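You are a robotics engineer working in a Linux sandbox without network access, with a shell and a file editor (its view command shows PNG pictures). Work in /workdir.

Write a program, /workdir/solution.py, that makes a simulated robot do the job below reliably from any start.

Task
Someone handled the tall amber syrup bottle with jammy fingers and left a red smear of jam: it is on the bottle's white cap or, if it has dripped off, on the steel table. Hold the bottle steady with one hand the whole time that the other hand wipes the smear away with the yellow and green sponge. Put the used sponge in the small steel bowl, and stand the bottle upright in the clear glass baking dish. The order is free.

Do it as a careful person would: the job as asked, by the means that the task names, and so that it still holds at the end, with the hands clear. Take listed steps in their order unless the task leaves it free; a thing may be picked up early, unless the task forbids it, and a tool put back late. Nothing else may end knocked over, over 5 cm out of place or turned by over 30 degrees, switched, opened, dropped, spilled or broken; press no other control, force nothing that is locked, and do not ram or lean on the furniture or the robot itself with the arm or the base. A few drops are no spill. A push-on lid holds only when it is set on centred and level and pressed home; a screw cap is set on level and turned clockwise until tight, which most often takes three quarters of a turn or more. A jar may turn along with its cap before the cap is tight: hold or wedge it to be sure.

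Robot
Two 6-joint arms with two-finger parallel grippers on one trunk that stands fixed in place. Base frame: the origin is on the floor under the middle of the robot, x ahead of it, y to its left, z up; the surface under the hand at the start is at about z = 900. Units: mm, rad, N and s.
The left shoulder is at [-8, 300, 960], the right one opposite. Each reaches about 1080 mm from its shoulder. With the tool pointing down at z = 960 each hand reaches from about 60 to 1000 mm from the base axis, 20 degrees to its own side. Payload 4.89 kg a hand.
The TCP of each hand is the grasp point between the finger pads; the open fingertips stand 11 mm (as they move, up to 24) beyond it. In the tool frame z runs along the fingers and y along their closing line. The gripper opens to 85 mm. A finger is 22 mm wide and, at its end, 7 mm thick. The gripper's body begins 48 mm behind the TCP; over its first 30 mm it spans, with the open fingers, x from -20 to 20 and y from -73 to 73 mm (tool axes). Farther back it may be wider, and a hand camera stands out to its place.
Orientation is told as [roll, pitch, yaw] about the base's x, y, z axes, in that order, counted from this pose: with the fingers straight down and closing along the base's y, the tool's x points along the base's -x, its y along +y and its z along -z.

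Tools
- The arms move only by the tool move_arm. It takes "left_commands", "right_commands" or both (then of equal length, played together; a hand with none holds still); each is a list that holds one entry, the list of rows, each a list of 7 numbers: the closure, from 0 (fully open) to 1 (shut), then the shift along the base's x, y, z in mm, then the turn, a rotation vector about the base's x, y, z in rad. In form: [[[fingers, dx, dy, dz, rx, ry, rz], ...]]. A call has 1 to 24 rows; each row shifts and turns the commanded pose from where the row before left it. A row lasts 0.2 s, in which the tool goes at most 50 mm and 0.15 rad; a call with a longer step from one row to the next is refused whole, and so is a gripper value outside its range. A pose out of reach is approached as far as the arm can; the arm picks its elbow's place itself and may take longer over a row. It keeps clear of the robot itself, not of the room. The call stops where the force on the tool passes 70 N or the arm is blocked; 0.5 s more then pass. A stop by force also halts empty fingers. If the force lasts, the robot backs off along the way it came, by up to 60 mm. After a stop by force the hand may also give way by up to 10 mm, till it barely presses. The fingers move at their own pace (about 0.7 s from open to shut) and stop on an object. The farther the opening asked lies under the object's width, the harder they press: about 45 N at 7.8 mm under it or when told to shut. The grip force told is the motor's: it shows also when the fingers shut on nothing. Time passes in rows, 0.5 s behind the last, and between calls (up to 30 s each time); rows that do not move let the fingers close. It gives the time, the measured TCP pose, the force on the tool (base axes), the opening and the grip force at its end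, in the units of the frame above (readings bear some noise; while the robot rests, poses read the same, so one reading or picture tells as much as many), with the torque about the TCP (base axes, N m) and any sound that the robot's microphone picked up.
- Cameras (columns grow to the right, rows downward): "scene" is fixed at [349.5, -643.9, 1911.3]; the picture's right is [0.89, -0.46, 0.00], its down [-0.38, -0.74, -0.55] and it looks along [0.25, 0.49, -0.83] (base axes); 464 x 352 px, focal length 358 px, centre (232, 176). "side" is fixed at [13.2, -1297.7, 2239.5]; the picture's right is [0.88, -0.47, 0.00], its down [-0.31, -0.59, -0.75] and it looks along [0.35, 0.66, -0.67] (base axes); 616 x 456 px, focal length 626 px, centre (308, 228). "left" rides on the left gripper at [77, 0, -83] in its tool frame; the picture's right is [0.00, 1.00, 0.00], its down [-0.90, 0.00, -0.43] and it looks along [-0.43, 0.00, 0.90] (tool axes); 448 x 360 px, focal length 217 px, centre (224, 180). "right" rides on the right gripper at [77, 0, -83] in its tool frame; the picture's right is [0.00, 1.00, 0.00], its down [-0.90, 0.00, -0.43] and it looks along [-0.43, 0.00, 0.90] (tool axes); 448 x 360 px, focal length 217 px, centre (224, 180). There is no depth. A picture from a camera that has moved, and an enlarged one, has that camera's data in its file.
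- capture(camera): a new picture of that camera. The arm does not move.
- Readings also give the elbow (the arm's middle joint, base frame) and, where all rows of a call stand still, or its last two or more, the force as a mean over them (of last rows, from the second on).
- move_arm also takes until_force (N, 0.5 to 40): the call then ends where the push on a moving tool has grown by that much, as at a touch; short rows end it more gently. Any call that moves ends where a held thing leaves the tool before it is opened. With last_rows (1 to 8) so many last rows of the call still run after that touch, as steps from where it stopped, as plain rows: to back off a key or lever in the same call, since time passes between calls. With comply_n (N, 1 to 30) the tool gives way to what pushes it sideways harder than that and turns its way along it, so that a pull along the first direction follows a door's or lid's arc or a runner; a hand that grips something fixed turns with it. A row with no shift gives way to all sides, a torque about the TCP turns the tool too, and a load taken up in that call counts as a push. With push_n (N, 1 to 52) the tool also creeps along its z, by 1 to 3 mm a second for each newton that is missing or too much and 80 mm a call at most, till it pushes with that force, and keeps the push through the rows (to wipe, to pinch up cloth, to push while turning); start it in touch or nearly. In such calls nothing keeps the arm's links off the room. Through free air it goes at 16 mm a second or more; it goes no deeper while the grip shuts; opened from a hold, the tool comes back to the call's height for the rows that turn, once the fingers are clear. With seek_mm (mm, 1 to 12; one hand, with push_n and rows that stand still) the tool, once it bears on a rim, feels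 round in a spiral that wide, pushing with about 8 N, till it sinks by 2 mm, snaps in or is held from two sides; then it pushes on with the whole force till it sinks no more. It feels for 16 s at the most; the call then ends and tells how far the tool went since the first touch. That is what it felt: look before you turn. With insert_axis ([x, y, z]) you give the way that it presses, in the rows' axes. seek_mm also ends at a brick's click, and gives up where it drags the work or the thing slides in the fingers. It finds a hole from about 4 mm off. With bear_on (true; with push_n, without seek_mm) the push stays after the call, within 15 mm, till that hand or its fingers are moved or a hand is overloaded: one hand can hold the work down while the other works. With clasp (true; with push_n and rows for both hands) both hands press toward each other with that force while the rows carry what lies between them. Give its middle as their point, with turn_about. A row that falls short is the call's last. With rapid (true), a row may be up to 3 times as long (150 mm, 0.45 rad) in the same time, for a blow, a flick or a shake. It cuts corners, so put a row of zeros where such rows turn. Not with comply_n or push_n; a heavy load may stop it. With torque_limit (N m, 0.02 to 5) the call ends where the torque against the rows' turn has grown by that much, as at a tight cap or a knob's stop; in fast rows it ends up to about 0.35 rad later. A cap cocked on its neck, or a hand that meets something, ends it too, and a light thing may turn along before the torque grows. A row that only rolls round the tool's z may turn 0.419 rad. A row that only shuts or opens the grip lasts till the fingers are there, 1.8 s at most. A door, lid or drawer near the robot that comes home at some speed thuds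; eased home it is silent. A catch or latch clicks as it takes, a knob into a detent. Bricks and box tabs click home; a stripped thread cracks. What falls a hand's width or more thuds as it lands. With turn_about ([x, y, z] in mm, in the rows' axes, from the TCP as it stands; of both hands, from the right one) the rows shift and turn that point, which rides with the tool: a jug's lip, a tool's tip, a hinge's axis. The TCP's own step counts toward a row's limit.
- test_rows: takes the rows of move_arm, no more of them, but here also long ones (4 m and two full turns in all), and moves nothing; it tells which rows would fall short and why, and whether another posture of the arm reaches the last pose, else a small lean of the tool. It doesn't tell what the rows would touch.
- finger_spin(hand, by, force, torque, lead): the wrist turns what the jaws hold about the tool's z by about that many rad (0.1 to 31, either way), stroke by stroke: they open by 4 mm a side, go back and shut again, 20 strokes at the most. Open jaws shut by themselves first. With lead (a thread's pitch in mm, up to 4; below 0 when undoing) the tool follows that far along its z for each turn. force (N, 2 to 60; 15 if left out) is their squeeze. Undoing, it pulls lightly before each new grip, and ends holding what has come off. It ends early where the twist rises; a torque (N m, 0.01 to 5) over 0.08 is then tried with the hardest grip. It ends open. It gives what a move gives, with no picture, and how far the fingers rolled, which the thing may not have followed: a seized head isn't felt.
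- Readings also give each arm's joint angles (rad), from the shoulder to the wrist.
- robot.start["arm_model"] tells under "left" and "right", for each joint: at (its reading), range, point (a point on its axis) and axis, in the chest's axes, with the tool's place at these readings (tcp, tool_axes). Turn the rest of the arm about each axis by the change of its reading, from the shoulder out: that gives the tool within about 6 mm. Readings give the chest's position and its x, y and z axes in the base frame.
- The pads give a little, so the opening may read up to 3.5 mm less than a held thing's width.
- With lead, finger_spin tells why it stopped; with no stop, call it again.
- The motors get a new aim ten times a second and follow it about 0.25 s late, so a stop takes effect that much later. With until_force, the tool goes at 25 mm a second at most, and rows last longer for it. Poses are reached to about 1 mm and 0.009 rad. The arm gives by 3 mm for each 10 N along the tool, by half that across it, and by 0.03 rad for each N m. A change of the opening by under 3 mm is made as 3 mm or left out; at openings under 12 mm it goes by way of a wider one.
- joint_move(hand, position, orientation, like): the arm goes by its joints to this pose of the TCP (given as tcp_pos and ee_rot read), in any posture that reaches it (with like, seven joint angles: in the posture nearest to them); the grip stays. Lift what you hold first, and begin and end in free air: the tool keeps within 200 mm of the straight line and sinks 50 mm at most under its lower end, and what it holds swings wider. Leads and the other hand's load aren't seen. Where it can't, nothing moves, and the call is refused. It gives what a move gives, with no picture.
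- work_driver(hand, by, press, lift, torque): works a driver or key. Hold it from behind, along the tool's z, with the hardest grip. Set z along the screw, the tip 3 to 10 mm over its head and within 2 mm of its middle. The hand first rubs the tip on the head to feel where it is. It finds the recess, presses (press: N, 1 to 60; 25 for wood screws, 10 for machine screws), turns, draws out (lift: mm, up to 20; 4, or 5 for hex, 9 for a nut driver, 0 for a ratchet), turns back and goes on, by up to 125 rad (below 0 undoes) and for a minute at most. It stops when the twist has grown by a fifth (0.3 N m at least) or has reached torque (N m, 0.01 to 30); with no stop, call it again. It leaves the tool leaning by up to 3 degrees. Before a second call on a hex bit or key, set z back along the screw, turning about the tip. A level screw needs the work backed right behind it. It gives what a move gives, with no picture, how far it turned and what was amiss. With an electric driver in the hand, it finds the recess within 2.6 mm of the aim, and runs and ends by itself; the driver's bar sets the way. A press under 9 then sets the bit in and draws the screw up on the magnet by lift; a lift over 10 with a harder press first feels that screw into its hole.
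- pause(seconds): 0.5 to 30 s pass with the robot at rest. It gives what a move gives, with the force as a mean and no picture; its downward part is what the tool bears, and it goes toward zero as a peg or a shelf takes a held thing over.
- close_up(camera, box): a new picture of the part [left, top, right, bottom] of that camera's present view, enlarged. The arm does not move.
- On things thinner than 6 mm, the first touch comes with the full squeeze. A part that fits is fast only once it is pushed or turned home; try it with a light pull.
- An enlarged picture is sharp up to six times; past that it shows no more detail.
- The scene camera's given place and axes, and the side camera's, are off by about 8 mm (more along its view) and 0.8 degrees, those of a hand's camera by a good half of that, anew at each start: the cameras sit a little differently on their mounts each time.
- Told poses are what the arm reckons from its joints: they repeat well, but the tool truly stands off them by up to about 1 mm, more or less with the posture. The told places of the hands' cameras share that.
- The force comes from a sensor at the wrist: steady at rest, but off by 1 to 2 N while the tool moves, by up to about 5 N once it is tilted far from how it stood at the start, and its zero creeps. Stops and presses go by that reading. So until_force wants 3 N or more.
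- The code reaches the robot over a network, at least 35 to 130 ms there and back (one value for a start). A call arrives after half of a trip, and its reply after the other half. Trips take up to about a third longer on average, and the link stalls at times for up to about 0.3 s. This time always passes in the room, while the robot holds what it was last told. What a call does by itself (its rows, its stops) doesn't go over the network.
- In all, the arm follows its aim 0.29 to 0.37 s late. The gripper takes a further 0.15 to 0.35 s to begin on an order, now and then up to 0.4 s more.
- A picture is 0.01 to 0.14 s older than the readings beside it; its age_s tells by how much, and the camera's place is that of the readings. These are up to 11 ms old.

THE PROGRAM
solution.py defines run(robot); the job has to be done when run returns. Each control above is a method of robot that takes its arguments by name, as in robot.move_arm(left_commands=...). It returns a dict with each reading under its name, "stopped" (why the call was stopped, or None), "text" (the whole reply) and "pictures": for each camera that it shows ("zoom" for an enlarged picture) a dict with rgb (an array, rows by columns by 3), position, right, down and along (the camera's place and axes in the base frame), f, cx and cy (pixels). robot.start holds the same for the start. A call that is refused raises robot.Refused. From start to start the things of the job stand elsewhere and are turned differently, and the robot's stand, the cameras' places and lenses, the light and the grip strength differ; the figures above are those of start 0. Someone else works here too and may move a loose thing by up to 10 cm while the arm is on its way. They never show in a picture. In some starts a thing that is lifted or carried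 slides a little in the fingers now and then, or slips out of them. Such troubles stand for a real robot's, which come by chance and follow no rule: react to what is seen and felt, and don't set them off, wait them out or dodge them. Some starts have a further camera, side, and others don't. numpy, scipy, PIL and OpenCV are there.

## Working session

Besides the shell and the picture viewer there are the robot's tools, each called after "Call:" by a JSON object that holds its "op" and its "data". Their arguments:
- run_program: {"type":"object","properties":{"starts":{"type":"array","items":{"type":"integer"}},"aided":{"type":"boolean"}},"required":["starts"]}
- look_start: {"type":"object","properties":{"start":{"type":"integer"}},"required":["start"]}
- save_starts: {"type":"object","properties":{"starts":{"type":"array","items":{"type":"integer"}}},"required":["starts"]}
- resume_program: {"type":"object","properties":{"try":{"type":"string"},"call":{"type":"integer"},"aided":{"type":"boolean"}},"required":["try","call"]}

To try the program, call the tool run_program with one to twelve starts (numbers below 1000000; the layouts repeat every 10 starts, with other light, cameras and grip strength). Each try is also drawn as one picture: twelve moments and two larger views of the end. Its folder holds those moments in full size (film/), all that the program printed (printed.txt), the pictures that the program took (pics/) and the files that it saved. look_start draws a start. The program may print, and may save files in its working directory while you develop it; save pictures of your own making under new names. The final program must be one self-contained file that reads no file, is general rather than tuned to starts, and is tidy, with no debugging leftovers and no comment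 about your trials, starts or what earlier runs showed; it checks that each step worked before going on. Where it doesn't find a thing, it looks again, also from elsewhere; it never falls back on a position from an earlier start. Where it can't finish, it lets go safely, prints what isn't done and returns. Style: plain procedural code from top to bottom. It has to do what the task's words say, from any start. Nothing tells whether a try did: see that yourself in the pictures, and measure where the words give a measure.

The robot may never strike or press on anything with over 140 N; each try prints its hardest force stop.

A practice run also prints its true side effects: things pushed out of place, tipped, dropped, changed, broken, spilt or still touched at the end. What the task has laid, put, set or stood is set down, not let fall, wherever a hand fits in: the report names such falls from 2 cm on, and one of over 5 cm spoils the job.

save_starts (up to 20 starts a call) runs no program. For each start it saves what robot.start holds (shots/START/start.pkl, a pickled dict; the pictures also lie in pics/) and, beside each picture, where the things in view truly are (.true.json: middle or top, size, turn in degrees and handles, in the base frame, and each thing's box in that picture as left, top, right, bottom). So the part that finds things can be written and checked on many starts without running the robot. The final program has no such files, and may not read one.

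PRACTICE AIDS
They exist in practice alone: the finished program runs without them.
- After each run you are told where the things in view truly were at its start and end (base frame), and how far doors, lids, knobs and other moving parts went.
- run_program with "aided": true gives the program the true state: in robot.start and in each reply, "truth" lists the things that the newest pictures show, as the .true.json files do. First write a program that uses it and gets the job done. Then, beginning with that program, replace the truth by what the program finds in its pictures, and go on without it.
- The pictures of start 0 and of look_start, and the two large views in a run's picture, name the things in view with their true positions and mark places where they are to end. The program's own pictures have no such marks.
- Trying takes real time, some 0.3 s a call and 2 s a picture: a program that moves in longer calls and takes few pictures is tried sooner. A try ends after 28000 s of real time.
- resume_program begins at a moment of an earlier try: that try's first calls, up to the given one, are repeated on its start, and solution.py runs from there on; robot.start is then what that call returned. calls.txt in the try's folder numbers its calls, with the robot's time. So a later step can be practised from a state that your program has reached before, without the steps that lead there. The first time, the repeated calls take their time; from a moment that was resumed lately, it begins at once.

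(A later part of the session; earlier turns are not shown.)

```bash
cd /workdir; wc -l dev/main.py; cat dev/main.py | sed -n 1,520p
```

```text
897 dev/main.py
"""Wipe the jam away while the syrup bottle is held, put the sponge in the bowl and stand the bottle in the dish.

The left hand, held level, takes the bottle round its body. The right hand, pointing down, works the sponge.
Things are found by laying their known outlines and colours over the pictures. Units: mm, rad and N.
"""
from types import SimpleNamespace

import cv2
import numpy as np
from scipy import ndimage
from scipy.signal import fftconvolve
from scipy.spatial.transform import Rotation

UP = np.array([0.0, 0.0, 1.0])

# Sizes of the things; heights count from the table.
BOTTLE_R, BOTTLE_H, SHOULDER_H = 40.0, 275.0, 215.0
CAP_R, CAP_H = 25.0, 19.0
BOWL_R, BOWL_H, BOWL_SEAT = 71.0, 58.0, 21.0
DISH_L, DISH_W, DISH_H, DISH_FLOOR = 321.0, 221.0, 54.0, 3.5
SPONGE_LIES = np.array([[90.0, 60.0, 32.0], [90.0, 32.0, 60.0], [60.0, 32.0, 90.0]])  # flat, on a side, on an end

# The furniture; depths count from the splashback, which is looked for at each start.
TABLE, TABLE_DEPTH, SPLASHBACK_H, HANDLES_DEPTH = 900.0, 690.0, 106.0, 275.0

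# The arms: where they stand, the wrist's distance behind the TCP and its offset from the plane of the arm.
BASES = {"left": np.array([60.0, 420.0]), "right": np.array([60.0, -420.0])}
TOOL_LENGTH, WRIST_OFFSET, CAMERA_OFFSET, WIDE_OPEN = 242.0, 127.0, 77.0, 85.0
TOOL_DOWN = np.diag([-1.0, 1.0, -1.0])

# How the hands work.
LOW_Z = TABLE + 115       # the right hand passes over the bowl and under the cabinet
HIGH_Z = TABLE + 350      # either hand passes over the bottle
VIEW_Z = TABLE + 445
GRIP_H, STANDOFF, CARRY_H = 167.0, 150.0, 85.0
SPONGE_SINK = 8.0         # the shutting fingers carry the sponge this far along
WIPE_FORCE = 6.0

# The map of the table on which things are sought.
CELL = 3.0
MAP = np.stack(np.meshgrid(np.arange(120, 1020, CELL), np.arange(-800, 700, CELL), indexing="ij"), -1)
DISH_YAWS = np.radians(np.arange(0, 180, 4))


# ---------------------------------------------------------------- geometry

def unit(angle):
    return np.stack([np.cos(angle), np.sin(angle)], -1)


def at(places, z):
    places = np.asarray(places, float)[..., :2]
    return np.concatenate([places, np.broadcast_to(z, places.shape[:-1])[..., None]], -1)


def apart(a, b):
    return np.linalg.norm(np.asarray(a)[..., :2] - np.asarray(b)[..., :2], axis=-1)


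def lattice(*axes):
    return np.stack(np.meshgrid(*axes, indexing="ij"), -1)


def outside_dish(places, dish):
    """How far places lie outside the rim of the dish (x, y, yaw); below 0 inside it."""
    offsets = np.asarray(places)[..., :2] - dish[:2]
    return np.maximum(abs(offsets @ unit(dish[2])) - DISH_L / 2, abs(offsets @ unit(dish[2] + np.pi / 2)) - DISH_W / 2)


def climb(score, start, reach, steps):
    """Best point of a score near start, and its value: a lattice over the whole reach, then two finer ones."""
    best = np.array(start, float)
    for count in (steps, 7, 7):
        tries = best + lattice(*[np.linspace(-reach, reach, count)] * len(best)).reshape(-1, len(best))
        values = score(tries)
        best, reach = tries[values.argmax()], reach * 2 / (count - 1)
    return best, values.max()


# ---------------------------------------------------------------- pictures

def project(pic, points):
    """Array indices (column, row) of base-frame points; far outside the picture for points behind the camera."""
    offsets = np.asarray(points) - pic["position"]
    depth = np.maximum(offsets @ pic["along"], 1e-3)
    return np.stack([pic["cx"] + pic["f"] * (offsets @ pic["right"]) / depth,
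                     pic["cy"] + pic["f"] * (offsets @ pic["down"]) / depth], -1) - 0.5


def sample(pic, image, points):
    """Values of a one-channel image of this picture where it shows the points; 0 outside it."""
    pixels = project(pic, points)
    return ndimage.map_coordinates(image * np.float32(1), [pixels[..., 1], pixels[..., 0]], order=1)


def tints(pic):
    """Logarithms of red over green and of green over blue."""
    red, green, blue = np.log(cv2.GaussianBlur(pic["rgb"].astype(np.float32), (0, 0), 0.8) + 5).transpose(2, 0, 1)
    return red - green, green - blue


def jam_pixels(pic):
    red, yellow = tints(pic)
    return (red - np.maximum(yellow, 0) > 0.33) & (pic["rgb"][..., 0] > 40)


def sponge_pixels(pic):
    """The green and the yellow pixels, judged against the picture's own colour cast."""
    red, yellow = tints(pic)
    lit = pic["rgb"][..., 1] > 25
    return lit & (red < np.median(red) - 0.3) & (yellow > np.median(yellow)), lit & (yellow > np.median(yellow) + 0.33)


def edge_field(rgb, spread):
    """The squared complex gradient (twice the edge's angle) and its energy, both smoothed."""
    image = cv2.GaussianBlur(np.log(rgb.astype(np.float32) + 20), (0, 0), 0.8)
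    slope = cv2.Sobel(image, -1, 1, 0, scale=1 / 8) + 1j * cv2.Sobel(image, -1, 0, 1, scale=1 / 8)
    return [ndimage.gaussian_filter(part.mean(2), spread) for part in (slope ** 2, abs(slope) ** 2)]


def broad_edges(rgb, spread=1.0):
    doubled, energy = edge_field(rgb, spread)
    return doubled / (energy + 0.015 ** 2)


def sharp_edges(rgb):
    doubled, energy = edge_field(rgb, 0.5)
    return doubled / (ndimage.maximum_filter(energy, 5) + 0.01 ** 2)


def outline_score(pic, edges, points, tangents):
    """How well outlines (their points along the last axis but one) lie on the picture's edges; 1 at best."""
    step = project(pic, points + tangents) - project(pic, points)
    return -(sample(pic, edges, points) * np.exp(-2j * np.arctan2(step[..., 1], step[..., 0]))).real.mean(-1)


def ring_outline(places, radius, z, count):
    angles = np.linspace(0, 2 * np.pi, count, endpoint=False)
    return at(places[:, None] + radius * unit(angles), z), at(unit(angles + np.pi / 2), 0)


def bottle_outline(pic, places):
    """The cap's rim and the sides of cap and body, as this camera would see a bottle standing at each place."""
    heights = np.tile(np.r_[np.linspace(30, SHOULDER_H - 5, 18), BOTTLE_H - np.linspace(3, CAP_H - 3, 4)], 2)
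    radii = np.where(heights < SHOULDER_H, BOTTLE_R, CAP_R)
    away = pic["position"][:2] - places[:, None]
    graze = np.arccos(radii / np.maximum(np.linalg.norm(away, axis=-1), radii)) * np.repeat([-1, 1], len(radii) // 2)
    sides = places[:, None] + radii[:, None] * unit(np.arctan2(away[..., 1], away[..., 0]) + graze)
    rim, tangents = ring_outline(places, CAP_R, TABLE + BOTTLE_H, 20)
    return np.concatenate([rim, at(sides, TABLE + heights)], 1), np.vstack([tangents, np.tile(UP, (len(radii), 1))])


def camera_error(pic, tcp, axes):
    """How far a hand's camera stands from its told place (tool axes), from the open finger pads in its picture."""
    points, tangents = [], []
    for a, b in (((11, 42.5, 9), (11, 42.5, -24)), ((11, 49.5, 9), (11, 49.5, -24)), ((-11, 42.5, 9), (-11, 42.5, -24)),
                 ((9, 42.5, 11), (-9, 42.5, 11)), ((11, 43.5, 11), (11, 48.5, 11))):
        for mirror in ((1, 1, 1), (1, -1, 1)):
            points.append(np.linspace(a, b, 8) * mirror)
            tangents.append(np.tile(np.sign(np.subtract(b, a)), (8, 1)))
    points, tangents, error = np.vstack(points), np.vstack(tangents) @ axes.T, np.zeros(3)
    for edges, reach, steps in ((broad_edges(pic["rgb"]), 20, 27), (sharp_edges(pic["rgb"]), 4, 11)):
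        error, _ = climb(lambda e: outline_score(pic, edges, tcp + (points - e[:, None]) @ axes.T, tangents),
                         error, reach, steps)
    return error


def fit_bottle(pic, place):
    """The place of the upright bottle in a hand camera's picture from near by, or None."""
    for edges, reach, steps in ((broad_edges(pic["rgb"], 1.5), 130, 91), (sharp_edges(pic["rgb"]), 12, 41)):
        place, score = climb(lambda p: outline_score(pic, edges, *bottle_outline(pic, p)), place, reach, steps)
    return place if score > 0.25 else None


def fit_cap(pic, place):
    edges = broad_edges(pic["rgb"], 2.0)
    return climb(lambda p: outline_score(pic, edges, *ring_outline(p, CAP_R, TABLE + BOTTLE_H, 72)), place, 15, 31)


def fit_bowl(pic, place):
    """The bowl's place in a picture from just above it, or None. The hand and the sponge may hide half of the rim."""
    brightness = pic["rgb"].max(2)
    hidden = sponge_pixels(pic)[0] | (brightness < 0.5 * np.median(brightness[:len(brightness) // 3]))
    edges = broad_edges(pic["rgb"], 1.5) * ~ndimage.maximum_filter(ndimage.minimum_filter(hidden, 9), 33)

    def best_half(places):
        points, tangents = ring_outline(places, BOWL_R, TABLE + BOWL_H, 96)
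        arcs = outline_score(pic, edges, points.reshape(-1, 12, 8, 3), tangents.reshape(12, 8, 3))
        return np.sort(arcs, 1)[:, 6:].mean(1)

    place, score = climb(best_half, place, 120, 81)
    return place if score > 0.53 else None


def fit_splashback(pics):
    """The x of the splashback, from its two bright lines and the table's front edge."""
    xs, total = np.arange(800, 1030, 2.0), 0
    for pic in pics:
        edges = broad_edges(pic["rgb"])
        for depth, height in ((TABLE_DEPTH, 0), (0, 6), (0, SPLASHBACK_H)):
            line = at(lattice(xs - depth, np.arange(-500, 500, 10.0)), TABLE + height)
            total = total + outline_score(pic, edges, line, np.array([0.0, 1.0, 0.0]))
    return xs[ndimage.gaussian_filter1d(total, 2).argmax()]


def fit_sponge(pic, place, floor):
    """Middle, yaw and (length, width, height) of the sponge near this place in a picture from above, or None."""
    top, eye = floor + SPONGE_LIES[0, 2], pic["position"]
    span = np.arange(-170, 171, 1.0)
    places = place[:2] + lattice(span, span)
    green, yellow = sponge_pixels(pic)
    for pixels, least in ((green, 3500), (green | yellow, 2500)):
        labels, count = ndimage.label(ndimage.median_filter(sample(pic, pixels, at(places, top)), 7) > 0.5)
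        blobs = [places[labels == k + 1] for k in range(count)]
        for blob in sorted([b for b in blobs if least < len(b) < 11000], key=lambda b: apart(b.mean(0), place)):
            _, sides, degrees = cv2.minAreaRect(blob.astype(np.float32))
            if len(blob) < 0.75 * sides[0] * sides[1] or not 70 < max(sides) < 145:
                continue
            yaw = np.radians(degrees) + (np.pi / 2 if sides[0] < sides[1] else 0)
            scales = (eye[2] - floor - SPONGE_LIES[:, 2]) / (eye[2] - top)
            lie = 0 if pixels is green else abs(SPONGE_LIES[:, 1] / scales - min(sides)).argmin()
            # The sides and their mirror image widen the blob toward the camera, so only its far edges count.
            axes = unit(np.array([yaw, yaw + np.pi / 2]))
            spread = (blob - eye[:2]) * scales[lie] @ axes.T
            half = SPONGE_LIES[lie, :2] / 2
            middle = np.where(spread.mean(0) > 0, spread.max(0) - half, spread.min(0) + half)
            return eye[:2] + middle @ axes, yaw, SPONGE_LIES[lie]
    return None


def cap_edge_z(pic, axis):
    """The z where the held bottle's amber meets its white cap, or None while that is above the picture."""
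    toward = (pic["position"][:2] - axis[:2]) / apart(pic["position"], axis)
    heights = axis[2] + np.arange(-20, 100, 1.0)
    across = np.linspace(-12, 12, 13)[:, None] * [-toward[1], toward[0]]
    front = at(np.broadcast_to(axis[:2] + CAP_R * toward + across, (len(heights), 13, 2)), heights[:, None])
    seen = project(pic, front)[..., 1].min(1) > 0
    heights, amber = heights[seen], np.percentile(sample(pic, tints(pic)[1], front[seen]), 80, axis=1)
    white = ndimage.binary_opening(amber < np.percentile(amber, 90) - 0.2, np.ones(4))
    return heights[white.argmax()] if white.any() else None


# ---------------------------------------------------------------- maps of where a thing may be

def plan_edges(pic, z):
    """Edges of the picture as laid on the map at height z, without the long lines of the furniture."""
    pixels = project(pic, at(MAP, z)).astype(np.float32)
    seen = sample(pic, np.ones(pic["rgb"].shape[:2]), at(MAP, z)) > 0.5
    flat = cv2.remap(pic["rgb"], pixels[..., 0], pixels[..., 1], cv2.INTER_LINEAR, borderMode=cv2.BORDER_REPLICATE)
    edges = broad_edges(flat) * seen
    return edges - np.minimum(ndimage.grey_closing(ndimage.uniform_filter1d(edges.real, 9, 1), (1, 130)), 0)


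def plan_score(edges, runs):
    """For each cell, how well an outline about it lies on the edges. Each of its runs of points has to do its part."""
    roots = []
    for points in runs:
        step, size = np.gradient(points, axis=0), int(abs(points).max() / CELL) + 1
        stamp = np.zeros((2 * size + 1, 2 * size + 1), np.complex64)
        np.add.at(stamp, tuple((size - np.round(points / CELL).astype(int)).T),
                  -np.exp(-2j * np.arctan2(step[:, 0], step[:, 1])) / len(points))
        roots.append(np.sqrt(np.maximum(fftconvolve(edges, stamp, "same").real, 0)))
    return np.mean(roots, 0) ** 2


def bottle_map(pic):
    places, yellow = MAP[::2, ::2], tints(pic)[1]
    amber = np.clip((yellow - np.median(yellow) - 0.08) / 0.12, 0, 1)
    colour = np.mean([sample(pic, amber, at(places, TABLE + h)) for h in np.linspace(20, SHOULDER_H, 8)], 0)
    scores, likely = np.zeros(colour.shape), colour > 0.4
    scores[likely] = outline_score(pic, broad_edges(pic["rgb"]), *bottle_outline(pic, places[likely]))
    return np.kron(np.maximum(scores, 0) * colour, np.ones((2, 2)))


def bowl_map(pic):
    return plan_score(plan_edges(pic, TABLE + BOWL_H), np.split(BOWL_R * unit(np.linspace(0, 2 * np.pi, 160)), 8))


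def dish_map(pic):
    """One map for each of DISH_YAWS."""
    edges, run, maps = plan_edges(pic, TABLE + DISH_H), np.linspace(-1, 1, 90)[:, None], []
    for yaw in DISH_YAWS:
        along, across = unit(yaw) * DISH_L / 2, unit(yaw + np.pi / 2) * DISH_W / 2
        maps.append(plan_score(edges, [s * a + 0.85 * run * b for a, b in ((along, across), (across, along))
                                       for s in (-1, 1)]))
    return np.array(maps)


def sponge_map(pic):
    """Green counts in full, yellow only beside some green."""
    green, yellow = [sample(pic, pixels, at(MAP, TABLE + 30)) for pixels in sponge_pixels(pic)]
    beside = np.clip(ndimage.uniform_filter(green, 45) / 0.005, 0.3, 0.8)
    return ndimage.gaussian_filter(np.maximum(green, yellow * beside), 20 / CELL)


def agree(pics, thing_map):
    """The pictures' maps joined, each allowed the error of its camera."""
    total = 0
    for pic in pics:
        slack = 3 if pic["on_hand"] else 11
        loose = ndimage.maximum_filter(thing_map(pic), slack, axes=(-2, -1))
        total = total + ndimage.uniform_filter(loose ** 2, slack, axes=(-2, -1)) * (1 if pic["on_hand"] else 0.6)
    return np.sqrt(np.maximum(total, 0))


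def locate(job, name, pics):
    """Where the pictures show this thing on the table, or None. The dish comes with its yaw."""
    thing_map, least, radius = {"bottle": (bottle_map, 0.65, 35), "dish": (dish_map, 0.5, 95),
                                "bowl": (bowl_map, 0.45, 55), "sponge": (sponge_map, 0.55, 15)}[name]
    possible = (MAP[..., 0] > job.wall - TABLE_DEPTH) & (MAP[..., 0] < job.wall - radius)
    if name == "bowl":
        possible &= (outside_dish(MAP, job.dish) > 40) & (apart(MAP, job.bottle) > 85)
    scores = agree(pics, thing_map) * possible
    if scores.max() < least:
        return None
    *turn, row, column = np.unravel_index(scores.argmax(), scores.shape)
    return np.r_[MAP[row, column], DISH_YAWS[turn]]


def jam_on_cap(job, pics):
    around = at(job.bottle + lattice(*[np.arange(-40, 41, 2.0)] * 2), TABLE + BOTTLE_H)
    return any(sample(pic, jam_pixels(pic), around).sum() > 10 for pic in pics if pic["on_hand"])


def jam_on_table(job, pics, witnesses):
    """The places on the table where so many pictures show jam; what lies behind the cap doesn't count."""
    votes, red = 0, False
    for pic in pics:
        eye = pic["position"]
        at_cap_height = eye[:2] + (MAP - eye[:2]) * (eye[2] - TABLE - BOTTLE_H) / (eye[2] - TABLE)
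        seen = (sample(pic, jam_pixels(pic), at(MAP, TABLE + 3)) > 0.3) & (apart(at_cap_height, job.bottle) > 50)
        votes, red = votes + ndimage.maximum_filter(seen, 7 if pic["on_hand"] else 15), red | seen
    on_table = (MAP[..., 0] > job.wall - TABLE_DEPTH) & (MAP[..., 0] < job.wall - 20) & (abs(MAP[..., 1]) < 430)
    return MAP[red & on_table & (votes >= witnesses)]


# ---------------------------------------------------------------- moving the arms

def tcp(job, hand):
    return np.array(job.reading[hand + "_tcp_pos"])


def tool_axes(job, hand):
    return Rotation.from_euler("xyz", job.reading[hand + "_ee_rot"]).as_matrix() @ TOOL_DOWN


def swing_limit(job):
    """How far an arm may swing outward before its shoulder meets the table's edge."""
    return np.arcsin(np.clip((job.wall - TABLE_DEPTH - 135) / 138, 0.05, 0.8))


def down_axes(job, place, yaw, tilt=0.0):
    """The right tool pointing down, tilted toward its yaw, and leant as far as the swing limit demands."""
    axes = Rotation.from_euler("yz", [-tilt, yaw]).as_matrix() @ TOOL_DOWN
    inward = at(unit(np.pi / 2 - swing_limit(job)), 0)
    needed = (WRIST_OFFSET - (place[:2] - BASES["right"]) @ inward[:2]) / TOOL_LENGTH
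    lean = max(0.0, np.arcsin(np.clip(needed, -1, 1)) + np.arcsin(axes[:, 2] @ inward))
    if lean > 0.9:
        raise RuntimeError("the right arm can't swing out that far")
    return Rotation.from_rotvec(lean * np.cross(UP, inward)).as_matrix() @ axes


def level_axes(heading):
    """The left tool pointing along this heading and a little down, with its camera on top."""
    return Rotation.from_euler("yz", [np.pi / 2 - 0.1, heading + np.pi]).as_matrix() @ TOOL_DOWN


def left_heading(job, place):
    """The heading along which the left hand can go in to a bottle at this place and back out, or None."""
    headings = np.radians(np.arange(-70, 31, 2.0))
    wrists = place[:2] - (TOOL_LENGTH + np.array([0, STANDOFF]))[:, None, None] * unit(headings)
    out, radii = wrists - BASES["left"], apart(wrists, BASES["left"])
    swings = np.arctan2(out[..., 1], out[..., 0]) + np.arcsin(WRIST_OFFSET / np.maximum(radii, WRIST_OFFSET))
    fits = ((radii > 200) & (radii < 750) & (swings < swing_limit(job)) & (abs(headings - swings) < 1.1)
            & (wrists[..., 0] > 70) & (wrists[..., 1] > -60)).all(0)
    straight = np.arctan2(*(place[:2] - BASES["left"])[::-1])
    return min(headings[fits], key=lambda h: abs(h - straight), default=None)


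def send(job, hand, steps, **options):
    """Play these shifts and turns. Gives why they ended early, or None."""
    for first in range(0, len(steps), 24):
        rows = [[job.closure[hand], *map(float, step)] for step in steps[first:first + 24]]
        job.reading = job.robot.move_arm(**{hand + "_commands": [rows]}, **options)
        if job.reading["stopped"]:
            return job.reading["stopped"]
    return None


def glide(job, hand, goal, axes=None, pace=25.0, **options):
    """Go straight to a pose at pace mm a row. Gives why the move ended early, or None."""
    now, shift = tool_axes(job, hand), goal - tcp(job, hand)
    turn = np.zeros(3) if axes is None else Rotation.from_matrix(axes @ now.T).as_rotvec()
    if hand == "right" and axes is not None:
        yaw_change = np.arctan2(-axes[0, 1], axes[1, 1]) - np.arctan2(-now[0, 1], now[1, 1])
        if abs(yaw_change) > 2 and yaw_change * turn[2] < 0:  # the short way round would pass the last joint's end
            turn *= 1 - 2 * np.pi / np.linalg.norm(turn)
    count = int(np.ceil(max(np.linalg.norm(shift) / pace, np.linalg.norm(turn) / 0.13, 1)))
    return send(job, hand, np.tile(np.r_[shift, turn] / count, (count, 1)), **options)


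def move(job, hand, goal, axes=None, pace=25.0):
    """A move through free air, which has to arrive. It goes on if it was only ended by losing what the hand held."""
    stopped = glide(job, hand, goal, axes, pace)
    if stopped and "left the tool" in stopped:
        stopped = glide(job, hand, goal, axes, pace)
    if stopped or np.linalg.norm(tcp(job, hand) - goal) > 12:
        raise RuntimeError(f"the {hand} hand didn't get to {np.round(goal)}: {stopped or 'out of reach'}")


def settle(job):
    job.reading = job.robot.pause(seconds=0.5)


def set_opening(job, hand, opening):
    job.closure[hand] = float(1 - opening / WIDE_OPEN)
    send(job, hand, np.zeros((3, 6)))


def holds(job, hand):
    return job.closure[hand] > 0.4 and job.reading[hand + "_grasp_force"] > 1.5 and job.reading[hand + "_opening"] > 8


def lane_y(bottle):
    """To the right of this line the right hand can move and turn freely."""
    return min(bottle[1] - 230, -150)


def travel(job, goal, yaw, tilt=0.0):
    """Bring the right hand to a low or high pose: up and down only before the cabinet, and round the bottle when low."""
    here, lane = tcp(job, "right"), lane_y(job.bottle)
    high = [p[2] > TABLE + BOTTLE_H for p in (here, goal)]
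    if not all(high) and (any(high) or apart(here, goal) > 40 or abs(yaw - job.yaw) > 0.6):
        if here[1] > lane + 10:
            move(job, "right", np.array([here[0], lane, here[2]]))
        way = []
        if any(high):
            low = here if high[1] else goal
            column = [np.clip(low[0], 380, job.wall - HANDLES_DEPTH - 110), min(max(low[1], -300), lane)]
            move(job, "right", at(column, here[2]), down_axes(job, np.array(column), job.yaw))
            way.append(at(column, goal[2]))
        if goal[1] > lane + 10:
            way.append(np.array([goal[0], lane, goal[2]]))
        for point in way:
            move(job, "right", point, down_axes(job, point, yaw, tilt))
    move(job, "right", goal, down_axes(job, goal, yaw, tilt))
    job.yaw = yaw


def room_for_hand(job, place, yaw, bottle, heading):
    """Seen from above: the least gap of the low right hand, coming from its lane, to the left arm and the splashback."""
    wrist = bottle - TOOL_LENGTH * unit(heading)
    out = wrist - BASES["left"]
    swing = np.arctan2(out[1], out[0]) + np.arcsin(min(WRIST_OFFSET / np.linalg.norm(out), 1))
    forearm = wrist + WRIST_OFFSET * unit(swing + np.pi / 2)
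    left = [(bottle - back * unit(heading), r) for back, r in ((0, 45), (50, 73), (120, 50), (180, 50), (250, 55))]
    left += [((wrist + forearm) / 2, 55), (forearm, 60), (forearm - 100 * unit(swing), 50)]
    out = place - BASES["right"]
    swing = np.arctan2(out[1], out[0]) - np.arcsin(min(WRIST_OFFSET / np.linalg.norm(out), 1))
    lowest = [(48 * unit(yaw + np.pi / 2), 25), (-48 * unit(yaw + np.pi / 2), 25), (-85 * unit(yaw), 30)]
    higher = [(np.zeros(2), 50), (40 * unit(yaw), 28), (-110 * unit(swing), 50)]
    way = np.linspace([place[0], min(place[1], lane_y(bottle))], place, 12)
    return min([apart(way + offset, middle).min() - r - other for offset, r in lowest + higher for middle, other in left]
               + [job.wall - place[0] - offset[0] - r + 10 for offset, r in lowest])


# ---------------------------------------------------------------- looking

def placed(job, camera, pic):
    """The picture with the place of a hand's camera put right."""
    if camera not in BASES:
        return dict(pic, on_hand=False)
    return dict(pic, on_hand=True, position=pic["position"] + tool_axes(job, camera) @ job.camera_error[camera])


def look(job, camera, calibrate=False):
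    if camera in BASES:
        settle(job)
    pic = job.robot.capture(camera=camera)["pictures"][camera]
    if calibrate:
        job.camera_error[camera] = camera_error(pic, tcp(job, camera), tool_axes(job, camera))
    return placed(job, camera, pic)


def look_closely(job, camera, point, radius):
    """An enlarged picture of what lies within this radius of the point."""
    pic = look(job, camera)
    size = np.array(pic["rgb"].shape[1::-1])
    half = np.minimum(size / size[1] * pic["f"] * radius / np.linalg.norm(point - pic["position"]), size / 2)
    middle = np.clip(project(pic, point), half, size - half)
    box = np.r_[middle - half, middle + half].astype(int).tolist()
    return placed(job, camera, job.robot.close_up(camera=camera, box=box)["pictures"]["zoom"])


def look_toward(job, target, y):
    """Pictures from the fixed cameras and from the right hand, held high at this y and aimed at the target."""
    place = np.array([job.wall - 500, y])
    yaw = np.clip(np.arctan2(*(target[:2] - place + [100, 0])[::-1]), -1.1, 1.1)
    tilt = np.arctan2((target[:2] - place) @ unit(yaw) + 100, VIEW_Z - TABLE - 40)
    if not holds(job, "right"):  # with a sponge in the hand only the top of the picture is free
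        tilt -= 0.4
    travel(job, at(place, VIEW_Z), yaw, np.clip(tilt, 0, 0.8))
    return [look(job, camera) for camera in ["right"] + job.fixed_cameras]


def views(job, near=None):
    """(Target, y) for look_toward: first round the place where a thing was last seen, then all over the table."""
    everywhere = [(np.array([job.wall - depth, y]), stand) for depth, y, stand in
                  ((250, -250, -300), (300, 150, -100), (400, -450, -200), (580, -100, -250))]
    if near is None:
        return everywhere
    return [(near, y) for y in sorted((-100, -300), key=lambda y: abs(y - near[1]))] + everywhere


def search(job, name, near=None):
    for target, y in views(job, near):
        place = locate(job, name, look_toward(job, target, y))
        if place is not None:
            return place
    raise RuntimeError(f"the {name} wasn't found")
```

```bash
cd /workdir; cat dev/main.py | sed -n 520,1200p
```

```text
    raise RuntimeError(f"the {name} wasn't found")


def survey(job):
    """Look over the table with both hands; find the furniture and the things, and calibrate the hands' cameras."""
    for hand, y in (("left", 210), ("right", -230)):
        move(job, hand, np.array([380, y, VIEW_Z]), Rotation.from_euler("y", -0.3).as_matrix() @ TOOL_DOWN, 40)
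    pics = [look(job, hand, calibrate=True) for hand in BASES]
    job.wall = fit_splashback(pics + [job.robot.start["pictures"][hand] for hand in BASES])
    pics += [look(job, camera) for camera in job.fixed_cameras]
    for name in ("bottle", "dish", "bowl", "sponge"):
        place = locate(job, name, pics)
        setattr(job, name, search(job, name) if place is None else place)
    job.table_jam = jam_on_table(job, pics, 2)
    job.cap_jam = jam_on_cap(job, pics)


# ---------------------------------------------------------------- the bottle

def line_up(job, back, z):
    return at(job.bottle - back * unit(job.heading), z), level_axes(job.heading)


def withdraw_left(job):
    """Open the left hand, draw it straight back from the bottle and raise it."""
    set_opening(job, "left", WIDE_OPEN)
    settle(job)
    here = tcp(job, "left")
    back = np.clip(STANDOFF - (job.bottle - here[:2]) @ unit(job.heading), 0, STANDOFF)
    move(job, "left", here - at(back * unit(job.heading), 0), pace=12)
    move(job, "left", at(tcp(job, "left"), HIGH_Z))


def approach_bottle(job):
    """Bring the open fingers round the bottle, looking on the way. False if it isn't where it was thought to be."""
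    grip_z = TABLE + GRIP_H
    for back, z in ((STANDOFF, HIGH_Z), (STANDOFF, grip_z), (70, grip_z)):
        if z == HIGH_Z:
            move(job, "left", *line_up(job, back, z))
        elif glide(job, "left", *line_up(job, back, z), until_force=8):
            return False
        place = fit_bottle(look(job, "left", calibrate=True), job.bottle)
        if place is None or apart(place, job.bottle) > 20:
            return False
        job.bottle = place
    for back in (55, 28, 0):  # the fingers have 2.5 mm to spare, so the line is put right at each stage
        if glide(job, "left", *line_up(job, back, grip_z), pace=5, until_force=5):
            return False
        settle(job)
    return True


def take_bottle(job):
    if job.heading is None:  # turn the wrist over, so that it stays above the level tool
        job.heading = -0.35
        angles = Rotation.from_matrix(level_axes(job.heading) @ TOOL_DOWN).as_euler("xyz")
        job.reading = job.robot.joint_move(hand="left", position=[420, 190, HIGH_Z + 50], orientation=angles.tolist(),
                                           like=[0.1, -0.4, 0, 1.8, -0.2, -1.3, 0])
    for _ in range(5):
        heading = left_heading(job, job.bottle)
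        if heading is None:
            raise RuntimeError("the left hand can't get at the bottle")
        job.heading = heading
        if approach_bottle(job):
            set_opening(job, "left", 0)
            if holds(job, "left") and abs(job.reading["left_opening"] - 2 * BOTTLE_R) < 5:
                return
        withdraw_left(job)
        place = fit_bottle(look(job, "left"), job.bottle)
        job.bottle = search(job, "bottle", job.bottle) if place is None else place
    raise RuntimeError("the bottle couldn't be gripped")


def bottle_slide(job):
    """How far the bottle has slid down in the fingers."""
    edge = cap_edge_z(look(job, "left"), tcp(job, "left"))
    return 0.0 if edge is None else max(0.0, tcp(job, "left")[2] + BOTTLE_H - CAP_H - GRIP_H - edge)


def can_stand(job, places):
    """Whether the bottle would stand flat there: well inside the dish, or on the free table."""
    beyond = outside_dish(places, job.dish)
    free = (beyond > BOTTLE_R + 8) & (apart(places, job.bowl) > BOWL_R + 50) & (apart(places, job.sponge) > 100)
    return (beyond < -BOTTLE_R - 30) | free


def lower_bottle(job, slide):
    """Lower the bottle till it bears on something. Gives how high above the table its foot then is."""
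    glide(job, "left", at(tcp(job, "left"), TABLE + GRIP_H - 10), pace=4.5, until_force=7)
    job.bottle = tcp(job, "left")[:2]
    return tcp(job, "left")[2] - GRIP_H - max(slide, bottle_slide(job)) - TABLE


def carry_bottle(job, goal):
    """Carry the bottle to above the goal in short legs, watching it in the fingers. Gives how far it has slid."""
    for _ in range(40):
        slide, here = bottle_slide(job), tcp(job, "left")
        job.bottle = here[:2]
        within_dish = max(outside_dish(np.array([here[:2], goal]), job.dish)) < -BOTTLE_R - 15
        height = TABLE + GRIP_H + slide + (20 if within_dish else CARRY_H)
        landed = here[2] - GRIP_H - slide < TABLE + 10
        if not holds(job, "left") or slide > 25 and (landed or can_stand(job, here) and apart(here, goal) > 5):
            if not landed:
                lower_bottle(job, slide)
            withdraw_left(job)
            take_bottle(job)
        elif here[2] < height - 6:
            glide(job, "left", at(here, min(height, here[2] + 45)), level_axes(job.heading), pace=12)
        elif apart(here, goal) > 5:
            share = 1 / np.ceil(apart(here, goal) / 70)
            job.heading += share * (left_heading(job, goal) - job.heading)
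            step = at(share * (goal - here[:2]), 0)
            if glide(job, "left", here + step, level_axes(job.heading), pace=5, until_force=5):
                glide(job, "left", tcp(job, "left") - 6 * step / np.linalg.norm(step))
        else:
            return slide
    raise RuntimeError("the bottle couldn't be carried")


def shift_bottle(job, suits):
    """Stand the bottle on the nearest free place that suits(place, heading), and keep hold of it."""
    places = lattice(np.arange(job.wall - TABLE_DEPTH + 110, job.wall - 100, 25), np.arange(-150, 400, 25.0)).reshape(-1, 2)
    places = places[can_stand(job, places) & (outside_dish(places, job.dish) > BOTTLE_R + 25)
                    & ((places[:, 0] < job.wall - 330) | (places[:, 1] < 200))]
    for place in sorted([*places, job.dish[:2]], key=lambda p: apart(p, job.bottle)):
        heading = left_heading(job, place)
        if heading is not None and (apart(job.table_jam, place) > BOTTLE_R + 20).all() and suits(place, heading):
            look_toward(job, place, -300)
            if lower_bottle(job, carry_bottle(job, place)) < 18:
                if bottle_slide(job) > 25:
                    withdraw_left(job)
                    take_bottle(job)
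                return
            carry_bottle(job, place)
            job.dish = search(job, "dish", job.dish)
    raise RuntimeError("there is no free place for the bottle")


def make_room(job, place, yaws, reaches=(0,)):
    """The yaw at which the right hand has room at this place and so far ahead of it. If need be the bottle gives way."""
    def gaps(bottle, heading):
        return np.array([min(room_for_hand(job, place + reach * unit(yaw), yaw, bottle, heading) for reach in reaches)
                         for yaw in yaws])

    if holds(job, "left") and gaps(job.bottle, job.heading).max() < 5:
        shift_bottle(job, lambda bottle, heading: gaps(bottle, heading).max() > 15)
    return yaws[np.minimum(gaps(job.bottle, job.heading), 30).argmax()]


def stand_bottle(job):
    for _ in range(6):
        look_toward(job, job.dish, -230)
        if not holds(job, "left"):
            take_bottle(job)
        goal = job.dish[:2]
        if left_heading(job, goal) is None:
            raise RuntimeError("the left hand can't get at the dish")
        carry_bottle(job, goal)
        job.dish = search(job, "dish", job.dish)
        if outside_dish(goal, job.dish) > -BOTTLE_R - 45 or lower_bottle(job, carry_bottle(job, goal)) > 18:
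            continue
        withdraw_left(job)
        pic = look(job, "left")
        place = fit_bottle(pic, job.bottle)
        job.bottle = search(job, "bottle", job.bottle) if place is None else place
        dish = locate(job, "dish", [pic] + [look(job, camera) for camera in ["right"] + job.fixed_cameras])
        job.dish = search(job, "dish", job.dish) if dish is None else dish
        if outside_dish(job.bottle, job.dish) < -BOTTLE_R - 5:
            return
    raise RuntimeError("the bottle didn't come to stand in the dish")


# ---------------------------------------------------------------- the sponge

def take_sponge(job):
    yaw = None
    for _ in range(12):
        if yaw is None:
            yaws = [0.0, 0.8, -0.8, 1.6, -1.6]
        else:
            yaws = sorted([y for y in yaw % np.pi - [0, np.pi] if abs(y) < 2.4], key=abs)
        travel(job, at(job.sponge, LOW_Z), make_room(job, job.sponge, yaws))
        if job.reading["right_opening"] < 70:
            set_opening(job, "right", WIDE_OPEN)
        in_bowl = apart(job.sponge, job.bowl) < 45
        floor = TABLE + (BOWL_SEAT if in_bowl else 0)
        seen = fit_sponge(look(job, "right"), job.sponge, floor)
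        if seen is None:
            job.sponge, yaw = search(job, "sponge", job.sponge), None
            continue
        (job.sponge, yaw, (_, width, height)), here = seen, tcp(job, "right")
        twist = (yaw - job.yaw + np.pi / 2) % np.pi - np.pi / 2
        if apart(job.sponge, here) > 12 or abs(twist) > 0.15:
            continue
        travel(job, at(job.sponge, LOW_Z), job.yaw + twist)
        set_opening(job, "right", width + (12 if in_bowl else 20))
        axes = tool_axes(job, "right")
        grip = at(job.sponge, floor + max(height - 2, 24 + 45 * abs(axes[2, 1])))
        glide(job, "right", grip, pace=5, until_force=6)
        if tcp(job, "right")[2] < grip[2] + 5:
            job.hang = tcp(job, "right")[2] - floor + SPONGE_SINK
            job.tilt, job.sponge_width = np.arcsin(axes[:2, 2] @ unit(job.yaw)), width
            set_opening(job, "right", 0.67 * width)
        move(job, "right", at(job.sponge, LOW_Z), pace=15)
        if holds(job, "right"):
            return
    raise RuntimeError("the sponge couldn't be gripped")


def circles(radius, sink=0.0):
    """Rows for three small circles that begin and end in their middle."""
    way = np.vstack([[0, 0], radius * unit(np.linspace(0, 6 * np.pi, 22)), [0, 0]])
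    return np.pad(at(np.diff(way, axis=0), -sink / (len(way) - 1)), ((0, 0), (0, 3)))


def scrub(job, spot):
    """Wipe round this point. The sponge comes down slowly, so that it takes the jam up and doesn't squeeze it out."""
    if not holds(job, "left"):
        raise RuntimeError("the bottle isn't held")
    clear_z = tcp(job, "right")[2]
    move(job, "right", at(spot, clear_z), down_axes(job, spot, job.yaw, job.tilt))
    touched = not holds(job, "right") or glide(job, "right", spot + (job.hang + 15) * UP, pace=5, until_force=4)
    while not touched and holds(job, "right") and tcp(job, "right")[2] > spot[2] + job.hang - 8:
        touched = send(job, "right", circles(3, sink=3), until_force=3)
    for radius in (3, 6, 10, 10):
        if not holds(job, "right") or send(job, "right", circles(radius), push_n=WIPE_FORCE):
            break
    move(job, "right", at(tcp(job, "right"), clear_z), pace=15)


def cap_dirt(job):
    """The middle of the cap and the places on it that aren't white, from the right hand's camera above it."""
    pic = look_closely(job, "right", at(job.bottle, TABLE + BOTTLE_H), 55)
    middle, score = fit_cap(pic, job.bottle)
    if score < 0.4:
        raise RuntimeError("the cap can't be seen")
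    places = middle + lattice(*[np.arange(-CAP_R, CAP_R, 0.5)] * 2)
    places = places[apart(places, middle) < CAP_R - 3.5]
    green = sample(pic, cv2.GaussianBlur(pic["rgb"][..., 1], (0, 0), 1.5), at(places, TABLE + BOTTLE_H))
    return middle, places[green < 0.85 * np.percentile(green, 75)]


def wipe_cap(job):
    furthest = job.wall - HANDLES_DEPTH - 70
    wipes = 0
    for _ in range(10):
        if not holds(job, "right"):
            take_sponge(job)
        if job.bottle[0] > furthest or job.bottle[1] > 200:
            shift_bottle(job, lambda place, _: place[0] < furthest - 15 and place[1] < 150)
        travel(job, at(job.bottle - [0, CAMERA_OFFSET], HIGH_Z + max(job.hang - 38, 0)), -np.pi / 2)
        middle, dirt = cap_dirt(job)
        if len(dirt) < 4 and (wipes or len(job.table_jam)):
            return
        if holds(job, "right"):
            aim = middle if not wipes or len(dirt) < 4 else (middle + dirt[apart(dirt, middle).argmax()]) / 2
            scrub(job, at(aim, TABLE + BOTTLE_H))
            wipes += holds(job, "right")
        if not holds(job, "right"):
            job.sponge = search(job, "sponge", tcp(job, "right"))
    raise RuntimeError("jam is left on the cap")


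def wipe_table(job):
    """Look at each place where jam was seen, wipe what is there and look again, till none is left."""
    for _ in range(14):
        if not len(job.table_jam):
            return
        if not holds(job, "right"):
            take_sponge(job)
        spot = job.table_jam[apart(job.table_jam, np.median(job.table_jam, 0)).argmin()]
        yaw = make_room(job, spot, [0.0, -0.8, -1.6, 0.8, 1.6], (-10, CAMERA_OFFSET))
        travel(job, at(spot + CAMERA_OFFSET * unit(yaw), LOW_Z), yaw)
        seen = jam_on_table(job, [look(job, "right")], 1)
        job.table_jam = np.vstack([job.table_jam[apart(job.table_jam, spot) > 45], seen[apart(seen, spot) < 90]])
        near = seen[apart(seen, spot) < 35]
        if len(near) and holds(job, "right"):
            aim = (near.min(0) + near.max(0)) / 2
            if room_for_hand(job, aim, yaw, job.bottle, job.heading) < 5:
                aim = spot
            scrub(job, at(aim, TABLE))
        if not holds(job, "right"):
            job.sponge = search(job, "sponge", spot)
    raise RuntimeError("jam is left on the table")


def find_smear(job):
    """With the bottle held, see where the jam is. If it shows nowhere, look from elsewhere and move the bottle aside."""
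    first_place = job.bottle
    for moved in (False, True):
        if moved:
            shift_bottle(job, lambda place, _: place[1] > first_place[1] + 180)
        for target, y in [(first_place, -230)] + views(job, first_place):
            pics = look_toward(job, target, y)
            job.cap_jam |= jam_on_cap(job, pics)
            seen = jam_on_table(job, pics, 2) if job.cap_jam else jam_on_table(job, pics[:1], 1)
            job.table_jam = np.vstack([job.table_jam, seen])
            if job.cap_jam or len(job.table_jam):
                return
    raise RuntimeError("the smear wasn't found")


def wipe_smear(job):
    take_bottle(job)
    find_smear(job)
    if job.cap_jam:
        wipe_cap(job)
    wipe_table(job)


def lay_sponge(job, floor):
    """Lower the sponge till it bears on something, let it go and raise the hand."""
    here = tcp(job, "right")
    glide(job, "right", at(here, floor + job.hang - 14), pace=4, until_force=3)
    set_opening(job, "right", job.sponge_width + 12)
    move(job, "right", here, pace=15)
    job.sponge = here[:2]


def stow_sponge(job):
    for _ in range(10):
        if not holds(job, "right"):
            job.sponge = search(job, "sponge", tcp(job, "right"))
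            take_sponge(job)
        leaning = down_axes(job, job.bowl, 0)[2, 2] > -0.99
        yaws = [1.3, 0.6, 0.0] if leaning else [0.0, 0.8, -0.8, 1.6, -1.6]
        travel(job, at(job.bowl, LOW_Z), make_room(job, job.bowl, yaws), job.tilt)
        place = fit_bowl(look(job, "right"), job.bowl)
        job.bowl = search(job, "bowl", job.bowl) if place is None else place
        if place is None or apart(place, tcp(job, "right")) > 10 or not holds(job, "right"):
            continue
        travel(job, at(job.bowl - (job.hang - 16) * tool_axes(job, "right")[:2, 2], LOW_Z), job.yaw, job.tilt)
        lay_sponge(job, TABLE + BOWL_SEAT)
        pic = look(job, "right")
        seen, place = fit_sponge(pic, job.bowl, TABLE + BOWL_SEAT), fit_bowl(pic, job.bowl)
        job.bowl = search(job, "bowl", job.bowl) if place is None else place
        job.sponge = search(job, "sponge", job.bowl) if seen is None else seen[0]
        if apart(job.sponge, job.bowl) < 35:
            return
    raise RuntimeError("the sponge didn't come to lie in the bowl")


# ---------------------------------------------------------------- the job

def let_go_of_sponge(job):
    if holds(job, "right"):
        places = lattice(np.arange(400, 600, 50.0), lane_y(job.bottle) - np.arange(0, 150, 50.0)).reshape(-1, 2)
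        travel(job, at(places[np.minimum(apart(places, job.bowl), 160).argmax()], LOW_Z), 0.0, job.tilt)
        lay_sponge(job, TABLE)


def let_go_of_bottle(job):
    if holds(job, "left"):
        lower_bottle(job, 0.0)
        withdraw_left(job)


def attempt(job, step, aim):
    try:
        step(job)
    except (RuntimeError, job.robot.Refused) as trouble:
        print(f"Not done: {aim} ({trouble}).")
        return False
    return True


def run(robot):
    job = SimpleNamespace(robot=robot, reading=robot.start, closure={"left": 0.0, "right": 0.0}, camera_error={},
                          fixed_cameras=[c for c in robot.start["pictures"] if c not in BASES],
                          bottle=np.zeros(2), heading=None, yaw=0.0)
    if not attempt(job, survey, "the whole job"):
        return
    done = [attempt(job, wipe_smear, "wiping the smear away"), attempt(job, stow_sponge, "putting the sponge in the bowl")]
    attempt(job, let_go_of_sponge, "laying the sponge down")
    done.append(attempt(job, stand_bottle, "standing the bottle in the dish"))
    attempt(job, let_go_of_bottle, "setting the bottle down")
    if all(done):
        print("Done: the smear is wiped away, the sponge lies in the bowl and the bottle stands in the dish.")
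```

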